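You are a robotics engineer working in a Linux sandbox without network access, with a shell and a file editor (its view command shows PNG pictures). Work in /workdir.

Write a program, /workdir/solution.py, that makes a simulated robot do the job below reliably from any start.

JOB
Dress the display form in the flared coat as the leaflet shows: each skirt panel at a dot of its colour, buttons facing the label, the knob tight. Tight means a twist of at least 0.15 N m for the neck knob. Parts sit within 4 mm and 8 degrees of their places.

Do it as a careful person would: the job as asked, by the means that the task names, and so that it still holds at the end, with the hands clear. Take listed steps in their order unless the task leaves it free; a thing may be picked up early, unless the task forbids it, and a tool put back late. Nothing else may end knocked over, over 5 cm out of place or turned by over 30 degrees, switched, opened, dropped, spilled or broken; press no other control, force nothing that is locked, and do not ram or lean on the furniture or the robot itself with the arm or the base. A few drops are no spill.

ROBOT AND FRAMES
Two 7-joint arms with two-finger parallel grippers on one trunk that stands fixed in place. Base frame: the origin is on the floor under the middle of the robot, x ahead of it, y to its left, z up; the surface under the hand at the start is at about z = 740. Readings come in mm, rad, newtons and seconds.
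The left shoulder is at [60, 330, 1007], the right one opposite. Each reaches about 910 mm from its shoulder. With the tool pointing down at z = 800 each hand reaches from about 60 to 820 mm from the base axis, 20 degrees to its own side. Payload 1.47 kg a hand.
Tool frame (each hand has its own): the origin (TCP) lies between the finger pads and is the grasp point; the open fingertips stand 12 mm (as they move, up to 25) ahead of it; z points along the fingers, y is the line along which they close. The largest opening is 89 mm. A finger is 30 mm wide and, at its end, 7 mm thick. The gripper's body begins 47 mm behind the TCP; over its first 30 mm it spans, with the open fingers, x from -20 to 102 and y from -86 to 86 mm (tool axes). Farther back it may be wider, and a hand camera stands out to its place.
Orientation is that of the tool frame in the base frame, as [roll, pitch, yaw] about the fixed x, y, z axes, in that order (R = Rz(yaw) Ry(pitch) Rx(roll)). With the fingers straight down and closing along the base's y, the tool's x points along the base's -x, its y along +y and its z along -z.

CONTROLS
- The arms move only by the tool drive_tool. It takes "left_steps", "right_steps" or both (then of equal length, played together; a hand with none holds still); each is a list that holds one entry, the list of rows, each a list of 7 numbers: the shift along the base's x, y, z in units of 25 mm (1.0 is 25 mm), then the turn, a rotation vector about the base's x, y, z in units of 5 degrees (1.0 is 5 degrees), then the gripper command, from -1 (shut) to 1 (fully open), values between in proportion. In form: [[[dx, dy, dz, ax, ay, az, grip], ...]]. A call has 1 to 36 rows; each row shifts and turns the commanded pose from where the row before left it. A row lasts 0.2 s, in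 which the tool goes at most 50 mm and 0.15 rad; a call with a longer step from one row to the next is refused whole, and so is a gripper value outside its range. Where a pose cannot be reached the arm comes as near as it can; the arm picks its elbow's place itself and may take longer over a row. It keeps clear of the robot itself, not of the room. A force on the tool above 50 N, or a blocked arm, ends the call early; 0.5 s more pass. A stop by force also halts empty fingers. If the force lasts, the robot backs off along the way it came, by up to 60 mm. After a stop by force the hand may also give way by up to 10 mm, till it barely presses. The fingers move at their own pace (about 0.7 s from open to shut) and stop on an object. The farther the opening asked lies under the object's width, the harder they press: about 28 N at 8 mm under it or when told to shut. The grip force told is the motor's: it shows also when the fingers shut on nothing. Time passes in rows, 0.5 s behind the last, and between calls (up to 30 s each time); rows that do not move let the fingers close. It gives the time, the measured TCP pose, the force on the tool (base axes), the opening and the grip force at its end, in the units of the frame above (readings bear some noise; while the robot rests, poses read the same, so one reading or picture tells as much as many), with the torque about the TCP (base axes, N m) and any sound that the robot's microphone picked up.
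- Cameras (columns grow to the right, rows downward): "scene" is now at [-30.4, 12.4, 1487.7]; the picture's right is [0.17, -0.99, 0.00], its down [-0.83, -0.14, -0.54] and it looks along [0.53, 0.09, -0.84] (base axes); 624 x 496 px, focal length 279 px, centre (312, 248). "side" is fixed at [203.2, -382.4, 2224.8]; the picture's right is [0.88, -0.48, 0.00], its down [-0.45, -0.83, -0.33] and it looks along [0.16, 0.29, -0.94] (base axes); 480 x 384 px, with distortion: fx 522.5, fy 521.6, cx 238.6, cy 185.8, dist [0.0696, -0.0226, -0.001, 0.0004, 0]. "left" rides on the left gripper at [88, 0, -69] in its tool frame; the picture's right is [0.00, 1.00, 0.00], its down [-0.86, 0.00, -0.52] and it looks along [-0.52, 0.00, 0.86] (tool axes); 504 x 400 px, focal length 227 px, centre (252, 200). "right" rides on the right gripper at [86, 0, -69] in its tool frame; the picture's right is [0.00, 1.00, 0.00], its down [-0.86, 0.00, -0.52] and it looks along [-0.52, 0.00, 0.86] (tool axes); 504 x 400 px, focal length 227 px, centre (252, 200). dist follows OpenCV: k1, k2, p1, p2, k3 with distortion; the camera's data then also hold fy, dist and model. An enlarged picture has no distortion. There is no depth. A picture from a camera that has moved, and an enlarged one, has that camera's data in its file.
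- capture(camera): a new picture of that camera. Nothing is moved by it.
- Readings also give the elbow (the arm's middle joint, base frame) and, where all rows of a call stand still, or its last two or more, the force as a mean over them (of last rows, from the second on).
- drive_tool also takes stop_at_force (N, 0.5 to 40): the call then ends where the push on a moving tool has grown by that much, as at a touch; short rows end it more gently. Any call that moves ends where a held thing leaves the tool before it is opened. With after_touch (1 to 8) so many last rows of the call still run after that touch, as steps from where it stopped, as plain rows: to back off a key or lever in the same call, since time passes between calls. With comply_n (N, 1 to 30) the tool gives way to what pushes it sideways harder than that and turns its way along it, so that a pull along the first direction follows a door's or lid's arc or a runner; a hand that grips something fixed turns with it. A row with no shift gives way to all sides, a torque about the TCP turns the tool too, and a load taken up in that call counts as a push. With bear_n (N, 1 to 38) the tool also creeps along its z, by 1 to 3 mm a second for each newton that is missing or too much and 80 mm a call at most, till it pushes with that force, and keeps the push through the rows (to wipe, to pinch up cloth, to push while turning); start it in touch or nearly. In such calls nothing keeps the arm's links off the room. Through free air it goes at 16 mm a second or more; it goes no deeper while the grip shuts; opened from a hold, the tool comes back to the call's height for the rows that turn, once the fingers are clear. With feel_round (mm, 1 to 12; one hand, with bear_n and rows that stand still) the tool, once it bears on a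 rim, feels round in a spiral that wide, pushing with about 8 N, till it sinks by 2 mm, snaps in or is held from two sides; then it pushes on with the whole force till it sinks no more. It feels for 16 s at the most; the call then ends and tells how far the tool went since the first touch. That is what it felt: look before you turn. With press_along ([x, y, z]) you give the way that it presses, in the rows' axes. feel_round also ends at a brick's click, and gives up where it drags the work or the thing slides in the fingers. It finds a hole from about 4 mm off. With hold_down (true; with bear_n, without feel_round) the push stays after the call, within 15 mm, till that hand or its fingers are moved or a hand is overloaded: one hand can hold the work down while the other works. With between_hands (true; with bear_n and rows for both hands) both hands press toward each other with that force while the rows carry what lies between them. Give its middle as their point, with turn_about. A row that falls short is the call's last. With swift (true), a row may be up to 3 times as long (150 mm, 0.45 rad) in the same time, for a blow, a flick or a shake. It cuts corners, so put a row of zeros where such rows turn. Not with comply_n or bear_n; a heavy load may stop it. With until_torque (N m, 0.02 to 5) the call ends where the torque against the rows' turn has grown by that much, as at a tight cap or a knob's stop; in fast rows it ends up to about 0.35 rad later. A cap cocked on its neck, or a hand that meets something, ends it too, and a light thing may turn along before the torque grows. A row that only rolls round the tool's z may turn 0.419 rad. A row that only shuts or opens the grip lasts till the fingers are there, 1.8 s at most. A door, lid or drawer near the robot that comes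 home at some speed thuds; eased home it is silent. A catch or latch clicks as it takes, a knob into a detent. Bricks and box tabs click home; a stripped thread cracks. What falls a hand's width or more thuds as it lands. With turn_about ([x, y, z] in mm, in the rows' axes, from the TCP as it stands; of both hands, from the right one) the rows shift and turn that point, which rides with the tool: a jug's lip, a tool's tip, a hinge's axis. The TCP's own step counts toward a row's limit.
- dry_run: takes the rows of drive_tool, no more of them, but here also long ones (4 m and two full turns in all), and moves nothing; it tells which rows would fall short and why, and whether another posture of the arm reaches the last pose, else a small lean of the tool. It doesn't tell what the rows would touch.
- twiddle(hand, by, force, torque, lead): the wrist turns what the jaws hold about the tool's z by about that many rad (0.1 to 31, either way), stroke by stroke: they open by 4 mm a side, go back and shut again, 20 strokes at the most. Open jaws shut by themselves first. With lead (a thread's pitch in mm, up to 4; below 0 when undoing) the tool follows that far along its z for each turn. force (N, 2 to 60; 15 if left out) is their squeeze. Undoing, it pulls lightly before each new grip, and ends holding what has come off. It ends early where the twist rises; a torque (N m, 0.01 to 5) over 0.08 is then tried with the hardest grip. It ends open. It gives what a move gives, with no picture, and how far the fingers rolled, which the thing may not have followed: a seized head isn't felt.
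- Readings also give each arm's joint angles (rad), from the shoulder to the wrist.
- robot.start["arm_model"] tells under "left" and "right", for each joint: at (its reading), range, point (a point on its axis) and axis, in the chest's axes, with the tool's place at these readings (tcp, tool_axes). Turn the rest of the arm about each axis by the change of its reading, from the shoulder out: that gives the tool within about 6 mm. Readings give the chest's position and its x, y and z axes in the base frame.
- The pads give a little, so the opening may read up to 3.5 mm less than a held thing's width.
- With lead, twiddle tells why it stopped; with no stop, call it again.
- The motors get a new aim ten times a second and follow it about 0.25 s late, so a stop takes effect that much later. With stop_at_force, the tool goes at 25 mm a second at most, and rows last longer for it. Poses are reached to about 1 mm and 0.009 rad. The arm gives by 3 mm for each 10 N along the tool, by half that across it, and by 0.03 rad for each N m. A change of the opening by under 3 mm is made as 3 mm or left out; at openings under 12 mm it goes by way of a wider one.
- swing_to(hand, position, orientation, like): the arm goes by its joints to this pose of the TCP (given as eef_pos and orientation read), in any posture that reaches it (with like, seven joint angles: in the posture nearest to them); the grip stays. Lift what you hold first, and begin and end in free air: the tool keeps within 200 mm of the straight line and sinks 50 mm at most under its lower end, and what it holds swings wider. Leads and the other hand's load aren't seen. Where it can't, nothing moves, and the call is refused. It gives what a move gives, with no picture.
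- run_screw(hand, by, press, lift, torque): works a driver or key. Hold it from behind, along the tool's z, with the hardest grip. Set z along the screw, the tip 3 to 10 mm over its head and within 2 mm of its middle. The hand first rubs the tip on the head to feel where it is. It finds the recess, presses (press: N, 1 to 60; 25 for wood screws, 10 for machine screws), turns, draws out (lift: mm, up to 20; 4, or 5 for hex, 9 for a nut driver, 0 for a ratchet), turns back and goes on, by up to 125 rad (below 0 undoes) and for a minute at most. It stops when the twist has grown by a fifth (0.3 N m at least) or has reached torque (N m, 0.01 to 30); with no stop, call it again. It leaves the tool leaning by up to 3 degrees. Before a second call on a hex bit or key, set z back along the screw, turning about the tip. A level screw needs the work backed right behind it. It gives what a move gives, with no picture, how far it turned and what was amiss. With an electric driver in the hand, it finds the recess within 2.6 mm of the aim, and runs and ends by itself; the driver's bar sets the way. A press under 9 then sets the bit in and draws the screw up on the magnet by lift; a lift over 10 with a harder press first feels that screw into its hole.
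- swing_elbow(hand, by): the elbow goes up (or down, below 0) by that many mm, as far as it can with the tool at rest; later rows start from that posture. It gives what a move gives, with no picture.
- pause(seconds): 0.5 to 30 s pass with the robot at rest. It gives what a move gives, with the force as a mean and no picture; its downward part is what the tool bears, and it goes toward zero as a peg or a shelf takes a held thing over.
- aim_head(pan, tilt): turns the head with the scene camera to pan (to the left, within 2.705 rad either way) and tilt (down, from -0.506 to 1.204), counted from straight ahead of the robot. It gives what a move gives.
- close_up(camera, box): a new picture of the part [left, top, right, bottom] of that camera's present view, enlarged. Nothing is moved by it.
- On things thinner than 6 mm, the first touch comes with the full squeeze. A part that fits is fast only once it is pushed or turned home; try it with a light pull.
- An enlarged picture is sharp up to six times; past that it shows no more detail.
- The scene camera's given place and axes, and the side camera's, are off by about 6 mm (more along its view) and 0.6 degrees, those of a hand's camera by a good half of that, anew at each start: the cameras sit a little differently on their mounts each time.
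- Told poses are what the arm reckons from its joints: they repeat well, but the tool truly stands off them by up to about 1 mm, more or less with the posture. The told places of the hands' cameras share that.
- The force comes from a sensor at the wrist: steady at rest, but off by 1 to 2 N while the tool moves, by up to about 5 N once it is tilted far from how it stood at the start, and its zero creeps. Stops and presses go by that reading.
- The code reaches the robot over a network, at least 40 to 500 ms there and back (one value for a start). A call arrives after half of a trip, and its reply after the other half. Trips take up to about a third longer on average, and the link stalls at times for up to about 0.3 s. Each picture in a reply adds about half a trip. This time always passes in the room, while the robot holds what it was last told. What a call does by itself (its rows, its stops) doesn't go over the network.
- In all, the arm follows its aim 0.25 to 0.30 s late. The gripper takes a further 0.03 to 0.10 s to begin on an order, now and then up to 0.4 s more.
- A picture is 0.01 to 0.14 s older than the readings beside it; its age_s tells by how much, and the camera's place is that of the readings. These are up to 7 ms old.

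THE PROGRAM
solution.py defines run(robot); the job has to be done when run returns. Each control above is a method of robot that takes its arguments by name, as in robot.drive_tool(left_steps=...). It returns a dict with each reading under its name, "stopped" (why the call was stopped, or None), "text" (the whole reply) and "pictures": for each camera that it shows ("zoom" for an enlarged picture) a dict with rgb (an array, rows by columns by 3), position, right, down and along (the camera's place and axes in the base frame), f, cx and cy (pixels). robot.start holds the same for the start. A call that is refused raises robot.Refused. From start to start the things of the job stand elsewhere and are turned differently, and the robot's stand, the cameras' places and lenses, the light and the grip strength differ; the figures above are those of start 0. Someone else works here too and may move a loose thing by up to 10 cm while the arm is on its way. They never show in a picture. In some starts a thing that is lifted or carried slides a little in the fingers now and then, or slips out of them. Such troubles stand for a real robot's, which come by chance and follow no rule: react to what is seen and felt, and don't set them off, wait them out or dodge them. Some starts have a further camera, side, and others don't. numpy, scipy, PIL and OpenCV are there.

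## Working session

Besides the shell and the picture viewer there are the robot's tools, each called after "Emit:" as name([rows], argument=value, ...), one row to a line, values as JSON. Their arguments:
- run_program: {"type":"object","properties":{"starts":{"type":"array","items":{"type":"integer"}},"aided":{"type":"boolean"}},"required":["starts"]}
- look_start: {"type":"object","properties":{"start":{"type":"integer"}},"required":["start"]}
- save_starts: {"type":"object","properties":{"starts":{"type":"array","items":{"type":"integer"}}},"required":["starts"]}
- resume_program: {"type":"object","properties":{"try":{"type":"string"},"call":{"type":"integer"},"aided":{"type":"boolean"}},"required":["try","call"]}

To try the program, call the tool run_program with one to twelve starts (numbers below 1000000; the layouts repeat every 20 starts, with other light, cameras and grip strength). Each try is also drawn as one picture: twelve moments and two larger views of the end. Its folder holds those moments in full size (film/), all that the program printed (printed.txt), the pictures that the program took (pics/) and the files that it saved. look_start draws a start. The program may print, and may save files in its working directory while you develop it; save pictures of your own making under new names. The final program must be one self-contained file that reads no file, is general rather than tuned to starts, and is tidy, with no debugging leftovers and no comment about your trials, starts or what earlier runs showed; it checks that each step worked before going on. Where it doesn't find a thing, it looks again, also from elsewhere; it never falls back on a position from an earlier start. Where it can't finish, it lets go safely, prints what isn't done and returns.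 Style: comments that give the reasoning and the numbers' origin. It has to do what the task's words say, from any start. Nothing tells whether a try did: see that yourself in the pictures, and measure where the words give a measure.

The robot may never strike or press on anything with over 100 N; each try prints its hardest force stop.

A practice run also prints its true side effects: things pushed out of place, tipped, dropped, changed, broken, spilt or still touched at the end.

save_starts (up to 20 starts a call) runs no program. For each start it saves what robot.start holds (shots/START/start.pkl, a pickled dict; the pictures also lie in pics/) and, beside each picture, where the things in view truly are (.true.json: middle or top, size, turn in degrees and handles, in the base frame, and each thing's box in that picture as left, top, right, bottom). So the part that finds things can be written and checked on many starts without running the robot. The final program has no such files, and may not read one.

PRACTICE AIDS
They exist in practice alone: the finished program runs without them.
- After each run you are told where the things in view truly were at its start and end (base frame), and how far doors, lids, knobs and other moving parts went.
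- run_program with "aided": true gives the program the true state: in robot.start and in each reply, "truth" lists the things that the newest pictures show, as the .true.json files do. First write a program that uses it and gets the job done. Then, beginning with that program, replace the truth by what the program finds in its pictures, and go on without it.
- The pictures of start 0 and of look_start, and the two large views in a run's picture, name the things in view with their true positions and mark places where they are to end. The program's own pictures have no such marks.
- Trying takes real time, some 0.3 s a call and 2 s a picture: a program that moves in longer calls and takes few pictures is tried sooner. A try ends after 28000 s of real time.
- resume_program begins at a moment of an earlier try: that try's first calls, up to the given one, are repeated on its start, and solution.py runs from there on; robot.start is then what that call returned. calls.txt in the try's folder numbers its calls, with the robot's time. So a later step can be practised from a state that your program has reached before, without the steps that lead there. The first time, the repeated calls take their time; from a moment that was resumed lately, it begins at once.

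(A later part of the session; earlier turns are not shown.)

```bash
cd /workdir; wc -l src/*; cat dev/mk.sh; cat dev/ed.py; ls runs | tail -20
```

```text
    86 src/a_geometry.py
   406 src/b_vision.py
   142 src/c_parts.py
   394 src/d_arm.py
   470 src/e_world.py
   134 src/f_plan.py
   342 src/g_job.py
   296 src/h_job.py
  2270 total
#!/bin/bash
# mk.sh letters tail-file...
cd /workdir; L=$1; shift
: > solution.py
for f in src/*.py; do b=$(basename $f); if [[ $L == *${b:0:1}* ]]; then cat $f >> solution.py; printf '\n\n' >> solution.py; fi; done
cat "$@" >> solution.py
def sub(p,a,b):
    p='/workdir/'+p;s=open(p).read();assert s.count(a)==1,(p,s.count(a),a);open(p,'w').write(s.replace(a,b))
def cut(p,a,b,new):
    p='/workdir/'+p;s=open(p).read();i=s.index(a);j=s.index(b,i) if b else len(s);open(p,'w').write(s[:i]+new+s[j:])
A,B,C,D,E,F,G,H=['src/'+n+'.py' for n in 'a_geometry b_vision c_parts d_arm e_world f_plan g_job h_job'.split()]
021_start0
022_start0
023_start20
023_start21
023_start23
023_start25
023_start28
023_start37
024_start40
024_start41
024_start43
024_start45
024_start48
024_start49
024_start54
024_start57
025_start63
025_start68
025_start69
025_start74
```

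```bash
cd /workdir; cat src/a_geometry.py src/b_vision.py
```

```text
from collections import namedtuple

import cv2
import numpy as np
from scipy.spatial.transform import Rotation

# Lengths are in mm, angles in rad, and poses are 4 x 4 matrices in the base frame.
X, Y, Z = np.eye(3)
DEG = np.pi / 180
HANDS = ("left", "right")


class Failed(Exception):
    """A step did not work and cannot be made good where it stands."""


def unit(v):
    v = np.asarray(v, float)
    return v / (np.linalg.norm(v, axis=-1, keepdims=True) + 1e-12)


def pose(p=(0, 0, 0), R=None):
    T = np.eye(4)
    T[:3, 3] = p
    if R is not None:
        T[:3, :3] = R
    return T


def spin(rotvec):
    return Rotation.from_rotvec(rotvec).as_matrix()


def shift(x=0.0, y=0.0, z=0.0):
    return pose((x, y, z))


def turn(axis, angle):
    return pose(R=spin(np.asarray(axis) * angle))


def axes(z, x):
    """The rotation with this z axis whose x axis lies as near to x as it can."""
    z = unit(z)
    x = unit(np.asarray(x, float) - z * np.dot(x, z))
    return np.column_stack([x, np.cross(z, x), z])


def inv(T):
    return pose(-T[:3, :3].T @ T[:3, 3], T[:3, :3].T)


def apply(T, points):
    return np.asarray(points, float) @ T[:3, :3].T + T[:3, 3]


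def rotvec(R):
    return Rotation.from_matrix(R[:3, :3]).as_rotvec()


def twist(T):
    return np.r_[T[:3, 3], rotvec(T)]


def gap(A, B):
    """Distance and angle between two poses."""
    d = twist(inv(A) @ B)
    return np.linalg.norm(d[:3]), np.linalg.norm(d[3:])


def between(A, B, t):
    return pose(A[:3, 3] + t * (B[:3, 3] - A[:3, 3]),
                spin(t * rotvec(B[:3, :3] @ A[:3, :3].T)) @ A[:3, :3])


def heading(azimuth, elevation=0.0):
    return np.array([np.cos(azimuth) * np.cos(elevation), np.sin(azimuth) * np.cos(elevation),
                     np.sin(elevation)])


def yaw_of(T):
    return np.arctan2(T[1, 0], T[0, 0])


def wrap(angle):
    return (angle + np.pi) % (2 * np.pi) - np.pi
# ---------------------------------------------------------------------------------------------
# Measuring: the edges of a known shape are laid over the edges in the pictures
# ---------------------------------------------------------------------------------------------

def ring(rx, z, ry=None, n=32, at=(0, 0), phase=0.0):
    a = phase + 2 * np.pi * np.arange(n) / n
    return np.column_stack([at[0] + rx * np.cos(a), at[1] + (ry or rx) * np.sin(a), np.full(n, z)])


def rectangle(x0, x1, y0, y1, z):
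    return np.array([[x0, y0, z], [x1, y0, z], [x1, y1, z], [x0, y1, z]], float)


def tints(rgb):
    """log(R / G) and log(G / B), which shade leaves alone, and the brightness log(G)."""
    return np.log(rgb + 4.0) @ np.array([[1, 0, 0], [-1, 1, 1], [0, -1, 0]])


# The range of each colour's tints, with the camera's cast taken off so that the mat reads MAT_TINT.
RED, GOLD, BROWN, PALE, GREEN, ANY = range(6)
TINTS = np.array([(0.45, 3, -1, 0.28, 0, 9), (-0.2, 0.7, 0.56, 3, 0, 9), (0.17, 0.48, 0.2, 0.62, 0, 9),
                  (-0.04, 0.21, 0.0, 0.38, 4.2, 9), (-0.5, -0.07, -0.1, 0.35, 0, 9), (-9, 9, -9, 9, -9, 9)])
MAT_TINT = np.array([-0.155, 0.155, 4.45])


class Shape:
    """Convex solids, which hide what lies behind them, and the edges that a camera can see."""

    def __init__(self):
        self.solids = []
        self.edges = np.zeros((0, 13))     # two ends, the normals of both sides, sharp or not
        self.hoops = []                    # each solid's rings of corners

    def _add_edges(self, a, b, n1, n2, sharp):
        self.edges = np.vstack([self.edges, np.column_stack([a, b, n1, n2, sharp])])

    def loft(self, *rings, soft=(), T=None):
        """A convex solid skinned over rings of points. The soft rings show only as its outline."""
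        P = np.array(rings if T is None else [apply(T, r) for r in rings], float)
        Q, middle = np.roll(P, -1, 1), P.mean((0, 1))
        side = unit(np.cross(Q[1:] - P[:-1], P[1:] - Q[:-1]))
        side *= np.sign(np.sum(side * (P[:-1] + Q[1:] - 2 * middle), -1, keepdims=True))
        caps = [unit(np.cross(P[k], Q[k]).sum(0)) for k in (0, -1)]
        caps = [c * np.sign(c @ (P[k, 0] - middle)) for c, k in zip(caps, (0, -1))]
        normals = np.vstack([side.reshape(-1, 3), caps])
        points = P.reshape(-1, 3)
        self.solids.append((normals, (points @ normals.T).max(0), middle,
                            np.linalg.norm(points - middle, axis=1).max()))
        self.hoops.append(P)
        bands = [np.tile(caps[0], (P.shape[1], 1)), *side, np.tile(caps[1], (P.shape[1], 1))]
        parts = [(P[k], Q[k], bands[k], bands[k + 1], k not in soft) for k in range(len(P))]
        parts += [(P[k], P[k + 1], side[k], np.roll(side[k], 1, 0), True) for k in range(len(P) - 1)]
        for a, b, n1, n2, hard in parts:
            self._add_edges(a, b, n1, n2, hard & (np.sum(n1 * n2, 1) < np.cos(28 * DEG)))
        return self

    def box(self, x0, x1, y0, y1, z0, z1, **how):
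        return self.loft(rectangle(x0, x1, y0, y1, z0), rectangle(x0, x1, y0, y1, z1), **how)

    def line(self, points, normal, closed=True):
        """A painted border or the rim of a hole, on a face with this normal."""
        a, b = np.asarray(points, float), np.roll(points, -1, 0)
        if not closed:
            a, b = a[:-1], b[:-1]
        n = np.tile(unit(normal), (len(a), 1))
        self._add_edges(a, b, n, n, np.ones(len(a)))
        return self

    def skin(self, pitch):
        """Points all over the surface, about one in each cube of that pitch."""
        points = []
        for P in self.hoops:
            hoops = [np.broadcast_to(P[0].mean(0), P[0].shape), *P, np.broadcast_to(P[-1].mean(0), P[0].shape)]
            for a, b in zip(hoops, hoops[1:]):
                band = np.linspace(a, b, int(1.5 * np.linalg.norm(b - a, axis=1).max() / pitch) + 2)
                beside = np.roll(band, 1, 1)
                count = int(1.5 * np.linalg.norm(beside - band, axis=2).max() / pitch) + 2
                points.append(np.linspace(band, beside, count).reshape(-1, 3))
        points = np.vstack(points)
        return points[np.unique(np.round(points / pitch) @ [1e8, 1e4, 1], return_index=True)[1]]

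    def distance(self, points):
        """How far points lie outside the solids, at least: the farthest of a solid's planes."""
        least = np.full(points.shape[:-1], 500.0)
        for normals, offsets, middle, radius in self.solids:
            d = np.linalg.norm(points - middle, axis=-1) - radius
            near = d < 90
            d[near] = np.maximum(d[near], (points[near] @ normals.T - offsets).max(-1, initial=-99))
            least = np.minimum(least, d)
        return least

    def hides(self, points, eye):
        """Which points are hidden from the eye. Solids shrink a little so as not to hide their own edges."""
        hidden = np.zeros(len(points), bool)
        near = passes(np.array([(*middle, radius) for _, _, middle, radius in self.solids]), points, eye)
        for k in np.flatnonzero(near.any(0)):
            normals, offsets, _, _ = self.solids[k]
            i = np.flatnonzero(near[:, k] & ~hidden)
            room, rate = offsets - 0.08 - points[i] @ normals.T, (eye - points[i]) @ normals.T
            t = room / np.where(np.abs(rate) < 1e-9, 1e-9, rate)
            enter = np.where(rate < -1e-9, t, 0).max(1, initial=0)
            hidden[i] = enter < np.where(rate >= -1e-9, t, 1).min(1, initial=1)
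        return hidden


def passes(balls, points, eye):
    """For each point and each ball (centre, radius): whether the line of sight meets the ball."""
    centres, rays = balls[:, :3] - eye, points - eye
    length = np.linalg.norm(rays, axis=1, keepdims=True)
    along = rays @ centres.T / length
    t = np.clip(along, 0, length)
    return np.sum(centres ** 2, 1) - 2 * t * along + t * t < balls[:, 3] ** 2


class Balls:
    """The robot's own parts, as far as they block a camera's sight."""

    def __init__(self, balls):
        self.balls = balls

    def hides(self, points, eye):
        centres, radii = self.balls[:, :3] - eye, self.balls[:, 3]
        distance, hidden = np.linalg.norm(centres, axis=1), np.zeros(len(points), bool)
        for i in range(0, len(points), 4000):
            # Only balls in the cone of these rays count, and not the one round the camera itself.
            rays = unit(points[i:i + 4000] - eye)
            axis = unit(rays.mean(0))
            cone = np.arccos(np.clip(rays @ axis, -1, 1)).max() + np.arcsin(np.minimum(radii / distance, 1))
            near = (np.arccos(np.clip(unit(centres) @ axis, -1, 1)) <= cone) & (distance > radii + 15)
            hidden[i:i + 4000] = passes(self.balls[near], points[i:i + 4000], eye).any(1)
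        return hidden


class Link:
    """One pose in a chain of poses. With a sigma (mm and rad, in its own axes) a fit may move it."""

    def __init__(self, T, sigma=None):
        # The rotation is squared up, or rounding errors would grow from one fit to the next.
        self.prior = self.T = pose(T[:3, 3], spin(rotvec(T)))
        self.sigma = None if sigma is None else np.repeat(sigma, 6 // len(sigma)).astype(float)
        self.spread = self.sigma


def chained(links):
    T = np.eye(4)
    for link in links:
        T = T @ link.T
    return T


class Body:
    def __init__(self, shape, *links):
        self.shape = shape
        self.links = [k if isinstance(k, Link) else Link(k) for k in links]

    @property
    def T(self):
        return chained(self.links)


class View:
    """A picture, the chain of poses that leads to its camera, and the bodies that may block its sight."""

    def __init__(self, picture, links, blockers=(), cast=(0, 0, 0)):
        self.rgb, self.cast = picture["rgb"], cast
        self.f = picture["f"]
        self.centre = np.array([picture["cx"], picture["cy"]]) - 0.5    # pixel centres at whole numbers
        self.size = np.array(self.rgb.shape[1::-1])
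        self.links, self.blockers = list(links), list(blockers)
        # The square root evens out the grain between dark and light, and lifts edges in shadow.
        smooth = cv2.GaussianBlur(16 * np.sqrt(self.rgb.astype(np.float32) + 8), (0, 0), 0.9)
        self.gx = cv2.Scharr(smooth, -1, 1, 0) / 32
        self.gy = cv2.Scharr(smooth, -1, 0, 1) / 32
        self.grain = max(0.25, float(np.median(np.linalg.norm(self.gx, axis=2))))

    @property
    def T(self):
        return chained(self.links)

    def project(self, points):
        c = apply(inv(self.T), points)
        return self.f * c[..., :2] / np.maximum(c[..., 2:], 1) + self.centre

    def scale(self, point):
        """Pixels to the millimetre at a point."""
        return self.f / np.linalg.norm(point - self.T[:3, 3])

    def inside(self, pixels, border=3):
        return np.all((pixels > border) & (pixels < self.size - 1 - border), -1)

    def blocked(self, points, but=None):
        hidden = np.zeros(len(points), bool)
        for other in self.blockers:
            if other is not but:
                back = inv(other.T)
                hidden |= other.shape.hides(apply(back, points), apply(back, self.T[:3, 3]))
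        return hidden

    def sample(self, points, but=None):
        """The tints at these points, and which of the points the picture shows."""
        pixels = self.project(points)
        rgb = cv2.remap(self.rgb, pixels.astype(np.float32).reshape(len(points), -1, 2), None, cv2.INTER_LINEAR)
        seen = self.inside(pixels)
        seen[seen] = ~self.blocked(points[seen], but)
        return tints(rgb).reshape(points.shape) - self.cast, seen

    def surface(self, body, points):
        """The same for points on a body, given in its axes."""
        tint, seen = self.sample(apply(body.T, points), body)
        return tint, seen & ~body.shape.hides(points, apply(inv(body.T), self.T[:3, 3]))

    def colours(self, points, but=None):
        """How well the picture shows each of the colours at these points, and which of them it shows."""
        tint, seen = self.sample(points, but)
        margins = [(np.minimum(tint - t[0::2], t[1::2] - tint) / [0.08, 0.08, 0.4]).min(-1) for t in TINTS]
        return np.clip(0.5 + np.stack(margins, -1), 0, 1).astype(np.float32), seen

    def outline(self, body, step=6.0):
        """Points every few pixels along the body's visible edges: in the body's axes, in the picture,
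        and the edge's normal there."""
        T, e = body.T, body.shape.edges
        eye = apply(inv(T), self.T[:3, 3])
        sight = unit(eye - (e[:, :3] + e[:, 3:6]) / 2)
        f1, f2 = np.sum(sight * e[:, 6:9], 1), np.sum(sight * e[:, 9:12], 1)
        ids = np.flatnonzero(((f1 > 0) != (f2 > 0)) | ((e[:, 12] > 0) & (np.minimum(f1, f2) > 0.1)))
        span = self.project(apply(T, e[ids, 3:6])) - self.project(apply(T, e[ids, :3]))
        count = np.minimum(np.linalg.norm(span, axis=1) / step + ids * 0.618 % 1, 300).astype(int)
        along = np.concatenate([np.zeros(0)] + [(np.arange(n) + 0.5) / n for n in count if n])
        ids, span = np.repeat(ids, count), np.repeat(span, count, 0)
        points = e[ids, :3] + along[:, None] * (e[ids, 3:6] - e[ids, :3])
        world = apply(T, points)
        pixels = self.project(world)
        keep = self.inside(pixels) & (apply(inv(self.T), world)[:, 2] > 20)
        if keep.any():
            keep[keep] = ~body.shape.hides(points[keep], eye)
            keep[keep] = ~self.blocked(world[keep], body)
        return points[keep], pixels[keep], unit(span[keep]) @ [[0, 1], [-1, 0]]

    def contrast(self, pixels, normals):
        """How strongly the colour changes across each edge point, as a mean along the edge."""
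        shape, total = pixels.shape[:-1], 0
        normals = np.broadcast_to(normals, pixels.shape).reshape(shape[0], -1, 2).astype(np.float32)
        pixels = pixels.reshape(shape[0], -1, 2)
        for t in (-1.5, 0, 1.5):
            at = (pixels + t * normals[..., ::-1] * [1, -1]).astype(np.float32)
            total = total + (cv2.remap(self.gx, at, None, cv2.INTER_CUBIC) * normals[..., :1]
                             + cv2.remap(self.gy, at, None, cv2.INTER_CUBIC) * normals[..., 1:])
        return np.linalg.norm(total / 3, axis=-1).reshape(shape)

    def clarity(self, contrast):
        """0 where there is only grain, near 1 at a plain edge."""
        return np.clip(1 - 1.5 * self.grain / (contrast + 1e-6), 0, 1) ** 2

    def edges_near(self, pixels, normals, reach):
        """The nearest clear edge on each normal: its pixel and its weight."""
        offsets = np.arange(-reach - 1, reach + 1.01, 0.5)
        c = self.contrast(pixels[:, None] + offsets[:, None] * normals[:, None], normals[:, None])
        peak = (c[:, 1:-1] >= c[:, :-2]) & (c[:, 1:-1] > c[:, 2:])
        merit = peak * self.clarity(c[:, 1:-1]) * c[:, 1:-1] ** 0.4 * np.exp(-(offsets[1:-1] / reach) ** 2)
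        k, i = merit.argmax(1) + 1, np.arange(len(c))
        before, top, after = c[i, k - 1], c[i, k], c[i, k + 1]
        at = offsets[k] + 0.25 * np.clip((after - before) / (2 * top - before - after + 1e-9), -1, 1)
        return pixels + at[:, None] * normals, self.clarity(top) * peak[i, k - 1]


def fit(pairs, doubt=2.0, step=6.0, free=None):
    """Moves the free links till the bodies' edges lie on those of the pictures (Gauss-Newton with
    Tukey weights). pairs holds (view, body). The search for edges narrows from doubt (mm) to two
    pixels. Gives for each pair the share of its edge points that found an edge, and their number."""
    free = free or list({id(k): k for view, body in pairs for k in view.links + body.links
                         if k.sigma is not None}.values())
    column = {id(k): 6 * i for i, k in enumerate(free)}
    firmness = np.concatenate([k.sigma for k in free]) ** -2.0
    for reach_mm in (*np.geomspace(doubt, 0.4, 3 + int(doubt ** 0.7)), 0):
        matches = []
        for view, body in pairs:
            points, pixels, normals = view.outline(body, step)
            if len(points):
                reach = np.clip(np.ceil(reach_mm * view.scale(apply(body.T, points.mean(0)))), 2, 30)
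                matches.append((points, normals, reach, *view.edges_near(pixels, normals, reach)))
            else:
                matches.append(None)
        for cut in (1.6, 1.2, 0.9, 0.8):
            H = np.diag(firmness)
            g = -firmness * np.concatenate([twist(inv(k.prior) @ k.T) for k in free])
            report = []
            for (view, body), match in zip(pairs, matches):
                if match is None:
                    report.append((0.0, 0))
                    continue
                points, normals, reach, found, weight = match
                world, camera = apply(body.T, points), view.T
                c = apply(inv(camera), world)
                miss = np.sum((found - view.project(world)) * normals, 1)
                slope = np.column_stack([normals, -np.sum(normals * c[:, :2], 1) / c[:, 2]])
                slope = (slope * view.f / c[:, 2:]) @ camera[:3, :3].T
                J = np.zeros((len(points), len(g)))
                for sign, links in ((1, body.links), (-1, view.links)):
                    F = np.eye(4)
                    for k in links:
                        F = F @ k.T
                        if id(k) in column:
                            s = sign * slope @ F[:3, :3]
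                            J[:, column[id(k)]:column[id(k)] + 6] += np.hstack(
                                [s, np.cross(apply(inv(F), world), s)])
                # An edge point is good to about 0.7 px, and the shapes to about 0.2 mm.
                variance = 0.7 ** 2 + (0.2 * view.f / c[:, 2]) ** 2
                w = weight * np.clip(1 - (miss / (cut * reach)) ** 2, 0, 1) ** 2 / variance
                H += J.T @ (J * w[:, None])
                g += J.T @ (w * miss)
                report.append((float(np.mean((np.abs(miss) < 1.3) & (weight > 0.3))), len(points)))
            for k, d in zip(free, np.linalg.solve(H, g).reshape(-1, 6)):
                k.T = k.T @ pose(d[:3], spin(d[3:]))
    for k, spread in zip(free, np.sqrt(np.diag(np.linalg.inv(H))).reshape(-1, 6)):
        k.spread = spread
    return report


def slide(view, body, link, doubt, step=5.0):
    """Finds the shift in the picture, up to doubt (mm), at which the body's edges agree best with it,
    and moves link by that much. This brings a rough guess into the range of fit."""
    points, pixels, normals = view.outline(body, step)
    if len(points) < 10:
        return
    pick = np.linspace(0, len(points) - 1, min(len(points), 260)).astype(int)
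    pixels, normals, best = pixels[pick], normals[pick], np.zeros(2)
    reach = doubt * view.scale(apply(body.T, points.mean(0)))
    for half, pitch in ((reach, max(1.5, reach / 20)), (2.0, 0.5)):
        line = np.arange(-half, half + 0.01, pitch)
        grid = best + np.stack(np.meshgrid(line, line), -1).reshape(-1, 2)
        c = view.contrast(pixels[:, None] + grid, normals[:, None])
        best = grid[np.argmax((view.clarity(c) * np.minimum(c, 12) ** 0.5).mean(0))]
    depth = apply(inv(view.T), apply(body.T, points))[:, 2]
    displace(view, body, link, view.T[:3, :3] @ np.r_[best / view.f / np.mean(1 / depth), 0])


def displace(view, body, link, move):
    """Shifts the body relative to the view by moving a link of either."""
    links, sign = (body.links, 1) if link in body.links else (view.links, -1)
    frame = chained(links[:links.index(link) + 1])
    link.T = link.T @ pose(sign * frame[:3, :3].T @ move)


def home_in(view, body, link, doubt):
    """Lays a large body on a picture by moving one link. Parallel edges can trap a fit that starts at
    the wrong distance, so it starts at several. Gives the share of the edges that were found."""
    start, ray, tries = link.T, unit(body.T[:3, 3] - view.T[:3, 3]), []
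    for depth in np.linspace(-doubt, doubt, 2 * int(doubt / 7) + 1):
        link.T = start
        displace(view, body, link, depth * ray)
        slide(view, body, link, doubt)
        tries.append((fit([(view, body)], 3, free=[link])[0][0], link.T))
    share, link.T = max(tries, key=lambda t: t[0])
    return share


def survey_grid(centre, count, pitch):
    line = pitch * np.arange(-count, count + 1)
    return centre + np.stack([*np.meshgrid(line, line, indexing="ij"), np.zeros((len(line),) * 2)], -1)


def colour_search(view, kind, centre, half):
    """Finds a kind of thing by its colours, within half (mm) of a spot on the ground. The picture is
    laid flat on the ground, and so is the thing's painted likeness as the camera would see it in
    each way that it can lie. Gives (score, pose) for the best place and turn of each."""
    pitch, eye = 2.5, view.T[:3, 3]

    def flat(points):
        on_ground = eye + (points - eye) * (centre[2] - eye[2]) / np.minimum(points[:, 2:] - eye[2], -30)
        return np.round((on_ground - centre)[:, :2] / pitch).astype(int)

    n, stamps = int(half / pitch), []
    for rest in kind.rests:
        upward = np.argsort(apply(rest, kind.skin)[:, 2])
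        period = kind.period if rest[2, 2] > 0.99 or rest[2, 2] < -0.99 else 2 * np.pi
        for yaw in np.linspace(0, period, int(period * kind.radius / 9) + 1, endpoint=False):
            T = pose(centre) @ turn(Z, yaw) @ rest
            stamps.append((T, upward))
    reach = max(np.abs(flat(apply(T, kind.skin[::7]))).max() for T, _ in stamps) + 10
    if reach > 250:
        return []
    likeness, seen = view.colours(survey_grid(centre, n + reach, pitch))
    if any((likeness[..., c][seen] > 0.7).sum() < 8 for c in kind.marks):
        return []
    likeness[~seen] = 0.25
    around = np.where(seen, 1 - 0.75 * likeness[..., kind.main], 0.6).astype(np.float32)
    found = []
    for T, upward in stamps:
        spots = flat(apply(T, kind.skin[upward]))
        low = spots.min(0) - 3
        stamp = np.full(spots.max(0) - low + 4, 255, np.uint8)
        stamp[tuple((spots - low).T)] = kind.colours[upward]
        body = cv2.morphologyEx(np.uint8(stamp != 255), cv2.MORPH_CLOSE, np.ones((2, 2)))
        rim = cv2.dilate(body, np.ones((7, 7))) - cv2.dilate(body, np.ones((3, 3)))
        (i, j), (h, w) = low + reach, stamp.shape
        total, weights = 0, 0
        for image, mask in [(likeness[..., c], stamp == c) for c in range(ANY)] + [(around, rim)]:
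            if mask.sum() > 5:
                mean = cv2.matchTemplate(image[i:i + h + 2 * n, j:j + w + 2 * n], np.float32(mask / mask.sum()), cv2.TM_CCORR)
                total, weights = total + mask.sum() ** 0.3 * np.log(np.maximum(mean, 0.02)), weights + mask.sum() ** 0.3
        score = np.exp(total / weights)
        # What stands above the ground moves farther in the flattened picture than the thing does.
        step = pitch * (1 - 1.3 * (apply(T, kind.middle) - centre)[2] / (eye - centre)[2])
        for u, v in np.argwhere((score > 0.4) & (score == cv2.dilate(score, np.ones((9, 9))))):
            found.append((float(score[u, v]), shift((u - n) * step, (v - n) * step) @ T))
    return found
```

```bash
cd /workdir; cat src/c_parts.py; sed -n 1,200p src/d_arm.py
```

```text
# ---------------------------------------------------------------------------------------------
# The kit. All sizes were measured by fitting these shapes to enlarged pictures.
# ---------------------------------------------------------------------------------------------

FLARE = 53 / 125            # the form's cone narrows from 80 to 27 mm over its 125 mm
FACE = 36 * DEG             # and has ten faces
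BASE, WAIST, STUD_END = 16.0, 125.0, 255.0


class Kind:
    """A kind of thing. paint gives the colour of points on it, downs the ways that it can lie (what
    points down, in its own axes; first as in the kit), tilts the angles about its y from which it tips
    into that first way, and period the turn about its z after which it looks the same."""

    def __init__(self, name, shape, paint, downs=(-Z,), tilts=(), period=2 * np.pi, bulk=None, pitch=1.5):
        self.name, self.shape, self.period, self.bulk = name, shape, period, bulk or shape
        self.skin = shape.skin(pitch)
        self.colours = paint(*self.skin.T)
        counts = np.bincount(self.colours, minlength=6)[:ANY]
        self.main = counts.argmax()
        self.marks = [RED] if counts[RED] else [BROWN] if counts[BROWN] else [GOLD]
        self.middle = (self.skin.min(0) + self.skin.max(0)) / 2
        self.radius = np.linalg.norm(self.skin - self.middle, axis=1).max()
        self.hull = self.bulk.skin(self.radius / 4)
        self.rests = [self.resting(down) for down in downs]
        self.tips = [self.resting(spin(tilt * DEG * Y) @ downs[0]) for tilt in tilts]

    def resting(self, down):
        """Its pose on the level z = 0, with its middle over the origin."""
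        T = pose(R=axes(-np.array(down, float), X if abs(unit(down)[0]) < 0.99 else Z).T) @ pose(-self.middle)
        return shift(z=-apply(T, self.skin)[:, 2].min()) @ T

    def lying(self, T):
        """The way of lying that is nearest to the pose T."""
        return max(self.rests, key=lambda rest: rest[2, :3] @ T[2, :3])


def form_shape():
    corner = 1 / np.cos(FACE / 2)
    s = Shape().loft(ring(100, -BASE, n=48), ring(100, -2, n=48), ring(98, 0, n=48))
    s.loft(ring(80 * corner, 0, n=10, phase=FACE / 2), ring(27 * corner, WAIST, n=10, phase=FACE / 2))
    s.loft(rectangle(-3.5, 3.5, -6, 6, WAIST), rectangle(-3.5, 3.5, -6, 6, 231), rectangle(-2.3, 2.3, -4.8, 4.8, 236))
    s.loft(ring(2.8, 235.5, n=12), ring(2.8, STUD_END - 1, n=12), ring(1.8, STUD_END, n=12), soft=(1,))
    for k in range(10):
        pin = 19.5 * heading(k * FACE)
        s.loft(*(ring(r, WAIST + z, at=pin, n=10) for r, z in ((1.5, -0.5), (1.5, 5.7), (0.65, 8))), soft=(1,))
        s.line(ring(4, 0.3, at=dot(k), n=12), Z)
    return s


def dot(face):
    """Each face's dot lies on the base, 8.7 degrees beside the face's middle."""
    return 92.5 * heading(face * FACE + 8.7 * DEG) + 0.3 * Z


def panel_shape():
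    """The origin lies under the hole in the tab; x points outward and z up when the panel hangs."""
    def at(z, out):
        return 7.5 - FLARE * z + out

    def half_width(z):
        return 8.36 - 0.1383 * z

    s, hem, tab = Shape(), -120.7, np.array([[-5.6, -4.1, 0], [9.8, -8.36, 0], [9.8, 8.36, 0], [-5.6, 4.1, 0]])
    s.loft(*(rectangle(at(z, 0.23), at(z, 2.33), -half_width(z), half_width(z), z) for z in (0, hem)), soft=(0,))
    s.loft(*(rectangle(at(z, 2.33), at(z, 12), -5.05, 5.05, z) for z in (-12, hem)))
    s.loft(tab, tab + 2 * Z).line(ring(2.25, 2, n=16), Z)
    for z in (-106.6, -102.55, -99.7):      # the borders of the gold hem and stripe
        s.line([(at(z, 12), -5, z), (at(z, 12), 5, z)], (1, 0, FLARE), False)
        for side in (-1, 1):
            s.line([(at(z, 2.33), side * 5, z), (at(z, 2.33), side * half_width(z), z)], (1, 0, FLARE), False)
    return s


def bodice_shape():
    """The origin lies in the middle of the waist, and x points toward the buttons."""
    rings = [ring(rx, z, ry) for z, rx, ry in (
        (0, 23.05, 26.9), (14, 24.75, 29.5), (28, 26.3, 32.2), (42, 27.55, 35.05), (54, 26.7, 37.25),
        (64, 24.45, 38.55), (74, 19.7, 39.65), (82.8, 13.5, 38.5))]
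    s = Shape().loft(*rings, soft=range(1, 8)).loft(ring(11, 82.8), ring(11, 98.8), ring(10, 99.8))
    s.line(rectangle(-3.95, 3.95, -6.45, 6.45, 99.8), Z)
    for side in (-1, 1):
        s.line(rectangle(-4.3, 4.3, side * 30 - 1.6, side * 30 + 1.6, 82.8), Z)
        s.line([(r[0, 0] + 0.2, side * 5.05, r[0, 2]) for r in rings], X, False)
    return s


TUBE = shift(21.9) @ turn(Y, -9.85 * DEG)       # the axis of a sleeve's tube


def sleeve_shape(s=None, T=np.eye(4)):
    """The origin lies under the shoulder plate, at the root of the tab; x points outward."""
    def plate(z, inset):
        corner = ring(2 - inset, z, n=16)[4:9] + [-2.9, 6.85, 0]
        return np.vstack([[22, 8.85 - inset, z], corner, corner[::-1] * [1, -1, 1], [22, inset - 8.85, z]])

    s = (s or Shape()).loft(plate(0, 0.8), plate(1.2, 0), plate(3.3, 0), plate(4.8, 1.2), soft=range(4), T=T)
    s.loft(ring(8.95, -84.1, n=24), ring(10.75, -4.1, n=24), ring(8.05, 2.7, n=24), soft=(1, 2), T=T @ TUBE)
    s.loft(ring(8.1, -96, n=24), ring(8.9, -84.1, n=24), T=T @ TUBE)
    return s.loft(*(rectangle(-x, x, -y, y, z) for x, y, z in ((1.4, 4, 0), (1.4, 4, -16), (0.4, 2, -20))), T=T)


STAND = (-12, 12, -20, 20, 0, 111.5)
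HOOKS = [shift(0, side * 12, 111.7) @ turn(Z, side * np.pi / 2) @ turn(Y, DEG) for side in (-1, 1)]


def ring_shape(profile, bore=None):
    s = Shape().loft(*(ring(r, z) for z, r in profile), soft=range(1, len(profile) - 1))
    return s.line(ring(bore, profile[-1][0]), Z) if bore else s


def ring_paint(colour, bore):
    return lambda x, y, z: np.where(np.hypot(x, y) < bore, ANY, colour)


def panel_kind(name, colour):
    # Rib up, it rests on its hem and the tip of its tab; rib down, it tips to either side.
    return Kind(name, panel_shape(), lambda x, y, z: np.where(z < -104, GOLD, colour),
                [(-0.882, 0, -0.471), (0.86, 0.35, 0.37), (0.86, -0.35, 0.37)], (-45, -60, -72))


FORM = Kind("form", form_shape(), lambda x, y, z: np.where(z < 0.1, BROWN, np.where(z < WAIST + 0.1, PALE, ANY)),
            period=FACE, pitch=2.5,
            bulk=Shape().loft(ring(101, -BASE, n=20), ring(101, 0, n=20)).box(-3.5, 3.5, -6, 6, WAIST, 236)
            .loft(ring(84.1, 0, n=10, phase=FACE / 2), ring(28.4, WAIST, n=10, phase=FACE / 2))
            .loft(ring(22, WAIST, n=10), ring(22, WAIST + 8, n=10)).box(-3, 3, -3, 3, 236, STUD_END))
PANELS = {RED: panel_kind("red panel", RED), PALE: panel_kind("cream panel", PALE)}
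BELT = Kind("belt", ring_shape([(0, 28.9), (8, 28.9), (12, 27.9)]), ring_paint(GOLD, 8), period=0)
BODICE = Kind("bodice", bodice_shape(), lambda x, y, z: np.where(
    z > 83.5, np.where(np.hypot(x, y) < 8, ANY, PALE), np.where((x > 0) & (np.abs(y) < 5) & (z < 82), GOLD, RED)),
    [-Z, (1, 0, -0.04), (-1, 0, -0.04)], pitch=2.0)
SLEEVE = Kind("sleeve", sleeve_shape(), lambda x, y, z: np.where(z < -82, GOLD, np.where((x < 2) & (z < -1), ANY, PALE)),
              [(-0.07, 1, -0.04), (-0.07, -1, -0.04)])
RACK = Kind("sleeve stand", sleeve_shape(sleeve_shape(Shape().box(*STAND), HOOKS[0]), HOOKS[1]),
            lambda x, y, z: np.where((np.abs(y) < 20.5) & (z < 111.6), BROWN, np.where(z < 29, GOLD, PALE)),
            period=np.pi, bulk=Shape().box(*STAND), pitch=2.0)
COLLAR = Kind("collar", ring_shape([(0, 15.95), (11.8, 15.95)], 12), ring_paint(GOLD, 12), period=0)
DISC = Kind("neck disc", ring_shape([(0, 14.45), (2.5, 15), (6.4, 15), (8.9, 14.45)], 3.5),
            ring_paint(BROWN, 3.5), period=0)
KNOB = Kind("knob", Shape().loft(ring(8.3, 0), ring(10.9, 2.6), ring(12.6, 5.5), ring(12.8, 13), ring(12, 18.1),
                                 ring(6.4, 21.6), soft=(1, 2, 5)).loft(ring(6.4, 21.3, n=16), ring(3, 26.1, n=16)),
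            lambda x, y, z: np.where(z > 13, GOLD, ANY), period=0)      # its lower half mirrors the mat
# ---------------------------------------------------------------------------------------------
# The arms: kinematics, clearance and motion
# ---------------------------------------------------------------------------------------------

def block(T, half):
    """An obstacle, given as its distance from points: a box about the pose T."""
    back = inv(T)

    def distance(points):
        out = np.abs(apply(back, points)) - half
        return np.linalg.norm(np.maximum(out, 0), axis=-1) + np.minimum(out.max(-1), 0)
    return distance


def column(T, r0, r1, height):
    """An obstacle: a cone or cylinder that stands on the pose T."""
    back, slope = inv(T), height / np.hypot(height, r0 - r1)

    def distance(points):
        p = apply(back, points)
        side = (np.hypot(p[..., 0], p[..., 1]) - np.interp(p[..., 2], (0, height), (r0, r1))) * slope
        end = np.maximum(-p[..., 2], p[..., 2] - height)
        return np.hypot(np.maximum(side, 0), np.maximum(end, 0)) + np.minimum(np.maximum(side, end), 0)
    return distance


def clearance(balls, obstacles):
    """The least gap between balls (..., n, 4: centre and radius) and the obstacles."""
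    least = np.full(balls.shape[:-2], 500.0)
    for distance in obstacles:
        least = np.minimum(least, (distance(balls[..., :3]) - balls[..., 3]).min(-1))
    return least


def ball_gap(a, b):
    d = np.linalg.norm(a[..., :, None, :3] - b[..., None, :, :3], axis=-1)
    return (d - a[..., :, None, 3] - b[..., None, :, 3]).min((-1, -2))


def carried(balls, R, p):
    centres = np.einsum("...ij,nj->...ni", R, balls[:, :3]) + p[..., None, :]
    return np.concatenate([centres, np.broadcast_to(balls[:, 3:], centres.shape[:-1] + (1,))], -1)


def placed(balls, T):
    return carried(balls, T[..., :3, :3], T[..., :3, 3])


def about(axis, angle):
    """Rotations about the y (1) or the z (2) axis for an array of angles."""
    i, j = (axis + 1) % 3, (axis + 2) % 3
    R = np.zeros(np.shape(angle) + (3, 3))
    R[..., axis, axis] = 1
    R[..., i, i] = R[..., j, j] = np.cos(angle)
    R[..., j, i], R[..., i, j] = np.sin(angle), -np.sin(angle)
    return R


OPEN = 89.0


def tip(width):
    """How far the fingertips stand ahead of the TCP. They ride on 55 mm cranks, which gives the
    12 mm (open) to 25 mm of the robot's description."""
    return np.sqrt(55.0 ** 2 - (width / 2 - 9.0) ** 2) - 30.0


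def hand_balls(width):
    """Balls that cover the gripper and its camera, in the tool's axes, drawn from pictures of it.
    Those at the fingers are small, since the fingers work close to things."""
    end = tip(width)
    out, back = (np.interp(width, (0, 45, OPEN), v) for v in ((42, 60, 76), (44, 51, 66)))     # the knuckles
    balls = [(0, 0, -140, 44), (93, 0, -82, 25), (70, 0, -96, 14), (50, 0, -110, 16), (24, 0, -60, 15), (45, 0, -68, 18)]
    for s in (-1, 1):
        y = s * width / 2
        balls += [(0, s * 18, -112, 39), (0, s * 26, -86, 30), (0, s * 10, -66, 23), (0, s * 31, -66, 23),
                  (-43, s * 8, -90, 20), (-43, s * 8, -110, 20), (0, s * out, -back, 15),
                  (0, s * (24 + out / 2), -back - 11, 14), (0, y + s * 27, end - 62, 15), (0, y + s * 11, end - 49, 15)]
        balls += [(x, y + s * 9, end - d, 6.5) for x in (-4, 4) for d in (14, 24, 34)]
        balls += [(x, y + s * 3.8, end - d, 3.9) for x in (-11.8, -6, 0, 6, 11.8) for d in (3.8, 10, 18, 27, 37)]
    return np.array(balls, float)


class Arm:
    # The links at zero joint angles, as the arm model in robot.start gives them: shoulder to elbow,
    # elbow to wrist, wrist to TCP. The odd joints turn about z, the even ones about y.
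    UPPER, FORE, HAND = np.array([[52.5, 0, 293], [-77.5, 0, 342.5], [-76, 0, 247]])
    FLIP = np.diag([-1.0, -1, 1])
    # Either arm waits out to its side, pointing down, clear of the other's work and of the head's sight.
    REST = np.array([-1.25, -0.2, 0, 1.75, 0, 1.6, 0])
    # Balls that cover the right arm's links, drawn from pictures; the left arm is its mirror image.
    BALLS = [np.array(b, float) for b in (
        [(0, -30, 100, 80), (0, 0, 170, 62), (25, 0, 235, 60), (52, 0, 293, 62)],
        [(0, -75, 0, 58), (-45, -60, 50, 60), (-77, -20, 110, 58), (-77, 0, 170, 52)],
        [(0, -5, -140, 50), (0, -42, -100, 42), (0, -70, -50, 38), (0, -60, 0, 46)],
        [(0, -5, 0, 48), (0, 18, 0, 44), (-40, 0, 5, 46), (-76, 0, 0, 46), (-76, 0, 35, 46), (-76, 0, 70, 43)])]

    def __init__(self, rig, name):
        self.rig, self.name = rig, name
        model = rig.now["arm_model"][name]
        self.side = 1 if name == "left" else -1
        self.shoulder = np.add(rig.now["chest position"], model["point"][0])
        self.limits = np.array(model["range"]).T
        self.limits[1, 3] = 2.9         # folded farther, the forearm comes too near the arm's own base
        self.signs = np.where(np.arange(7) % 2, 1.0, np.sign(model["axis"][0][2]))
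        self.order = OPEN               # the opening last asked for
        self.load = np.zeros((0, 4))    # balls round what the hand holds, in the tool's axes
        self.aim = self.tool            # the pose last asked for
        self.barred = []                # postures that it has failed to reach
        self._links = [Link(np.eye(4))]
        # The camera's mount, as the first picture tells it, good to some mm and 0.4 degrees.
        self.mount = Link(inv(self.tool) @ camera_pose(rig.now["pictures"][name]), (4.0, 0.007))

    def reading(self, what):
        return np.array(self.rig.now[f"{self.name}_{what}"], float)

    @property
    def tool(self):
        return pose(self.reading("eef_pos"), Rotation.from_euler("xyz", self.reading("orientation")).as_matrix())

    @property
    def links(self):
        """The tool's pose for fits: it truly stands off the told one by about 0.5 mm and 0.1 degree."""
        if max(gap(self._links[0].prior, self.tool) * np.array([1, 200])) > 0.15:
            self._links = [Link(self.tool, (0.5, 0.0015))]
        return self._links

    @property
    def q(self):
        return self.reading("joint angles")

    @property
    def width(self):
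        return float(self.reading("width"))

    @property
    def other(self):
        return self.rig.arms["right" if self.name == "left" else "left"]

    # --- kinematics

    def frames(self, q):
        """For postures (..., 7): the axes after each joint, and elbow, wrist, TCP and tool axes."""
        q, R = np.asarray(q) * self.signs, [np.eye(3)]
        for j in range(7):
            R.append(R[-1] @ about(1 if j % 2 else 2, q[..., j]))
        elbow = self.shoulder + R[3] @ self.UPPER
        wrist = elbow + R[4] @ self.FORE
        return R, elbow, wrist, wrist + R[6] @ self.HAND, R[7] @ self.FLIP

    def tool_at(self, q):
        return pose(*self.frames(q)[3:])

    def postures(self, T, step=0.025):
        """All postures that reach T. The last joint is stepped through its range. That fixes the
        wrist, its distance gives the elbow's angle, and the forearm has to be square to joint 6."""
        q7 = np.arange(*self.limits[:, 6], step)
        R6 = T[:3, :3] @ self.FLIP @ about(2, -q7)
        wrist = T[:3, 3] - R6 @ self.HAND - self.shoulder
        a, b, d = np.linalg.norm(self.UPPER), np.linalg.norm(self.FORE), np.linalg.norm(wrist, axis=1)
        bend = (d * d - a * a - b * b) / (2 * a * b)
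        q7, R6, wrist, d, bend = (v[np.abs(bend) < 1] for v in (q7, R6, wrist, d, bend))
        q4 = np.arccos(bend) + np.arctan2(*self.UPPER[::2]) - np.arctan2(*self.FORE[::2])
        line = (about(1, -q4) @ self.UPPER + self.FORE) / d[:, None]
        u, axis6 = unit(wrist), R6[:, :, 1]
        part = np.sum(u * axis6, 1)
        across = unit(axis6 - part[:, None] * u)
        cos = -line[:, 2] * part / (line[:, 0] * np.sqrt(1.000001 - part ** 2))
        found = []
        for way in (1, -1):
            m = cos[:, None] * across + way * np.sqrt(np.clip(1 - cos * cos, 0, 1))[:, None] * np.cross(u, across)
            z4, x4 = line[:, 2:] * u + line[:, :1] * m, line[:, :1] * u - line[:, 2:] * m
            R4 = np.stack([x4, np.cross(z4, x4), z4], -1)
            R3, M = R4 @ about(1, -q4), np.swapaxes(R4, 1, 2) @ R6
            for s in (1, -1):
                q = self.signs * np.column_stack([
                    np.arctan2(s * R3[:, 1, 2], s * R3[:, 0, 2]), s * np.arccos(np.clip(R3[:, 2, 2], -1, 1)),
                    np.arctan2(s * R3[:, 2, 1], -s * R3[:, 2, 0]), q4, np.arctan2(-M[:, 0, 1], M[:, 1, 1]),
                    np.arctan2(-M[:, 2, 0], M[:, 2, 2]), q7])
                found.append(q[(np.abs(cos) <= 1) & (self.slack(q) > 0.06)])
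        return np.concatenate(found)

    def may_reach(self, T):
        """A quick first test: the wrist lies on a circle round the tool's axis, the arm spans 649 mm."""
        p = apply(inv(T), self.shoulder)
        return np.hypot(np.hypot(p[0], p[1]) + self.HAND[0], p[2] + self.HAND[2]) < 649

    def slack(self, q):
        return np.minimum(q - self.limits[0], self.limits[1] - q).min(-1)

    def link_balls(self, q):
        R, elbow, wrist, _, _ = self.frames(q)
        bases = (np.broadcast_to(self.shoulder, elbow.shape), elbow, wrist, wrist)
        return np.concatenate([carried(b * [1, -self.side, 1, 1], R[3 + i], bases[i])
                               for i, b in enumerate(self.BALLS)], -2)

    def balls(self):
        """The whole arm as it stands."""
        return np.vstack([self.link_balls(self.q), placed(hand_balls(self.width), self.tool)])
```

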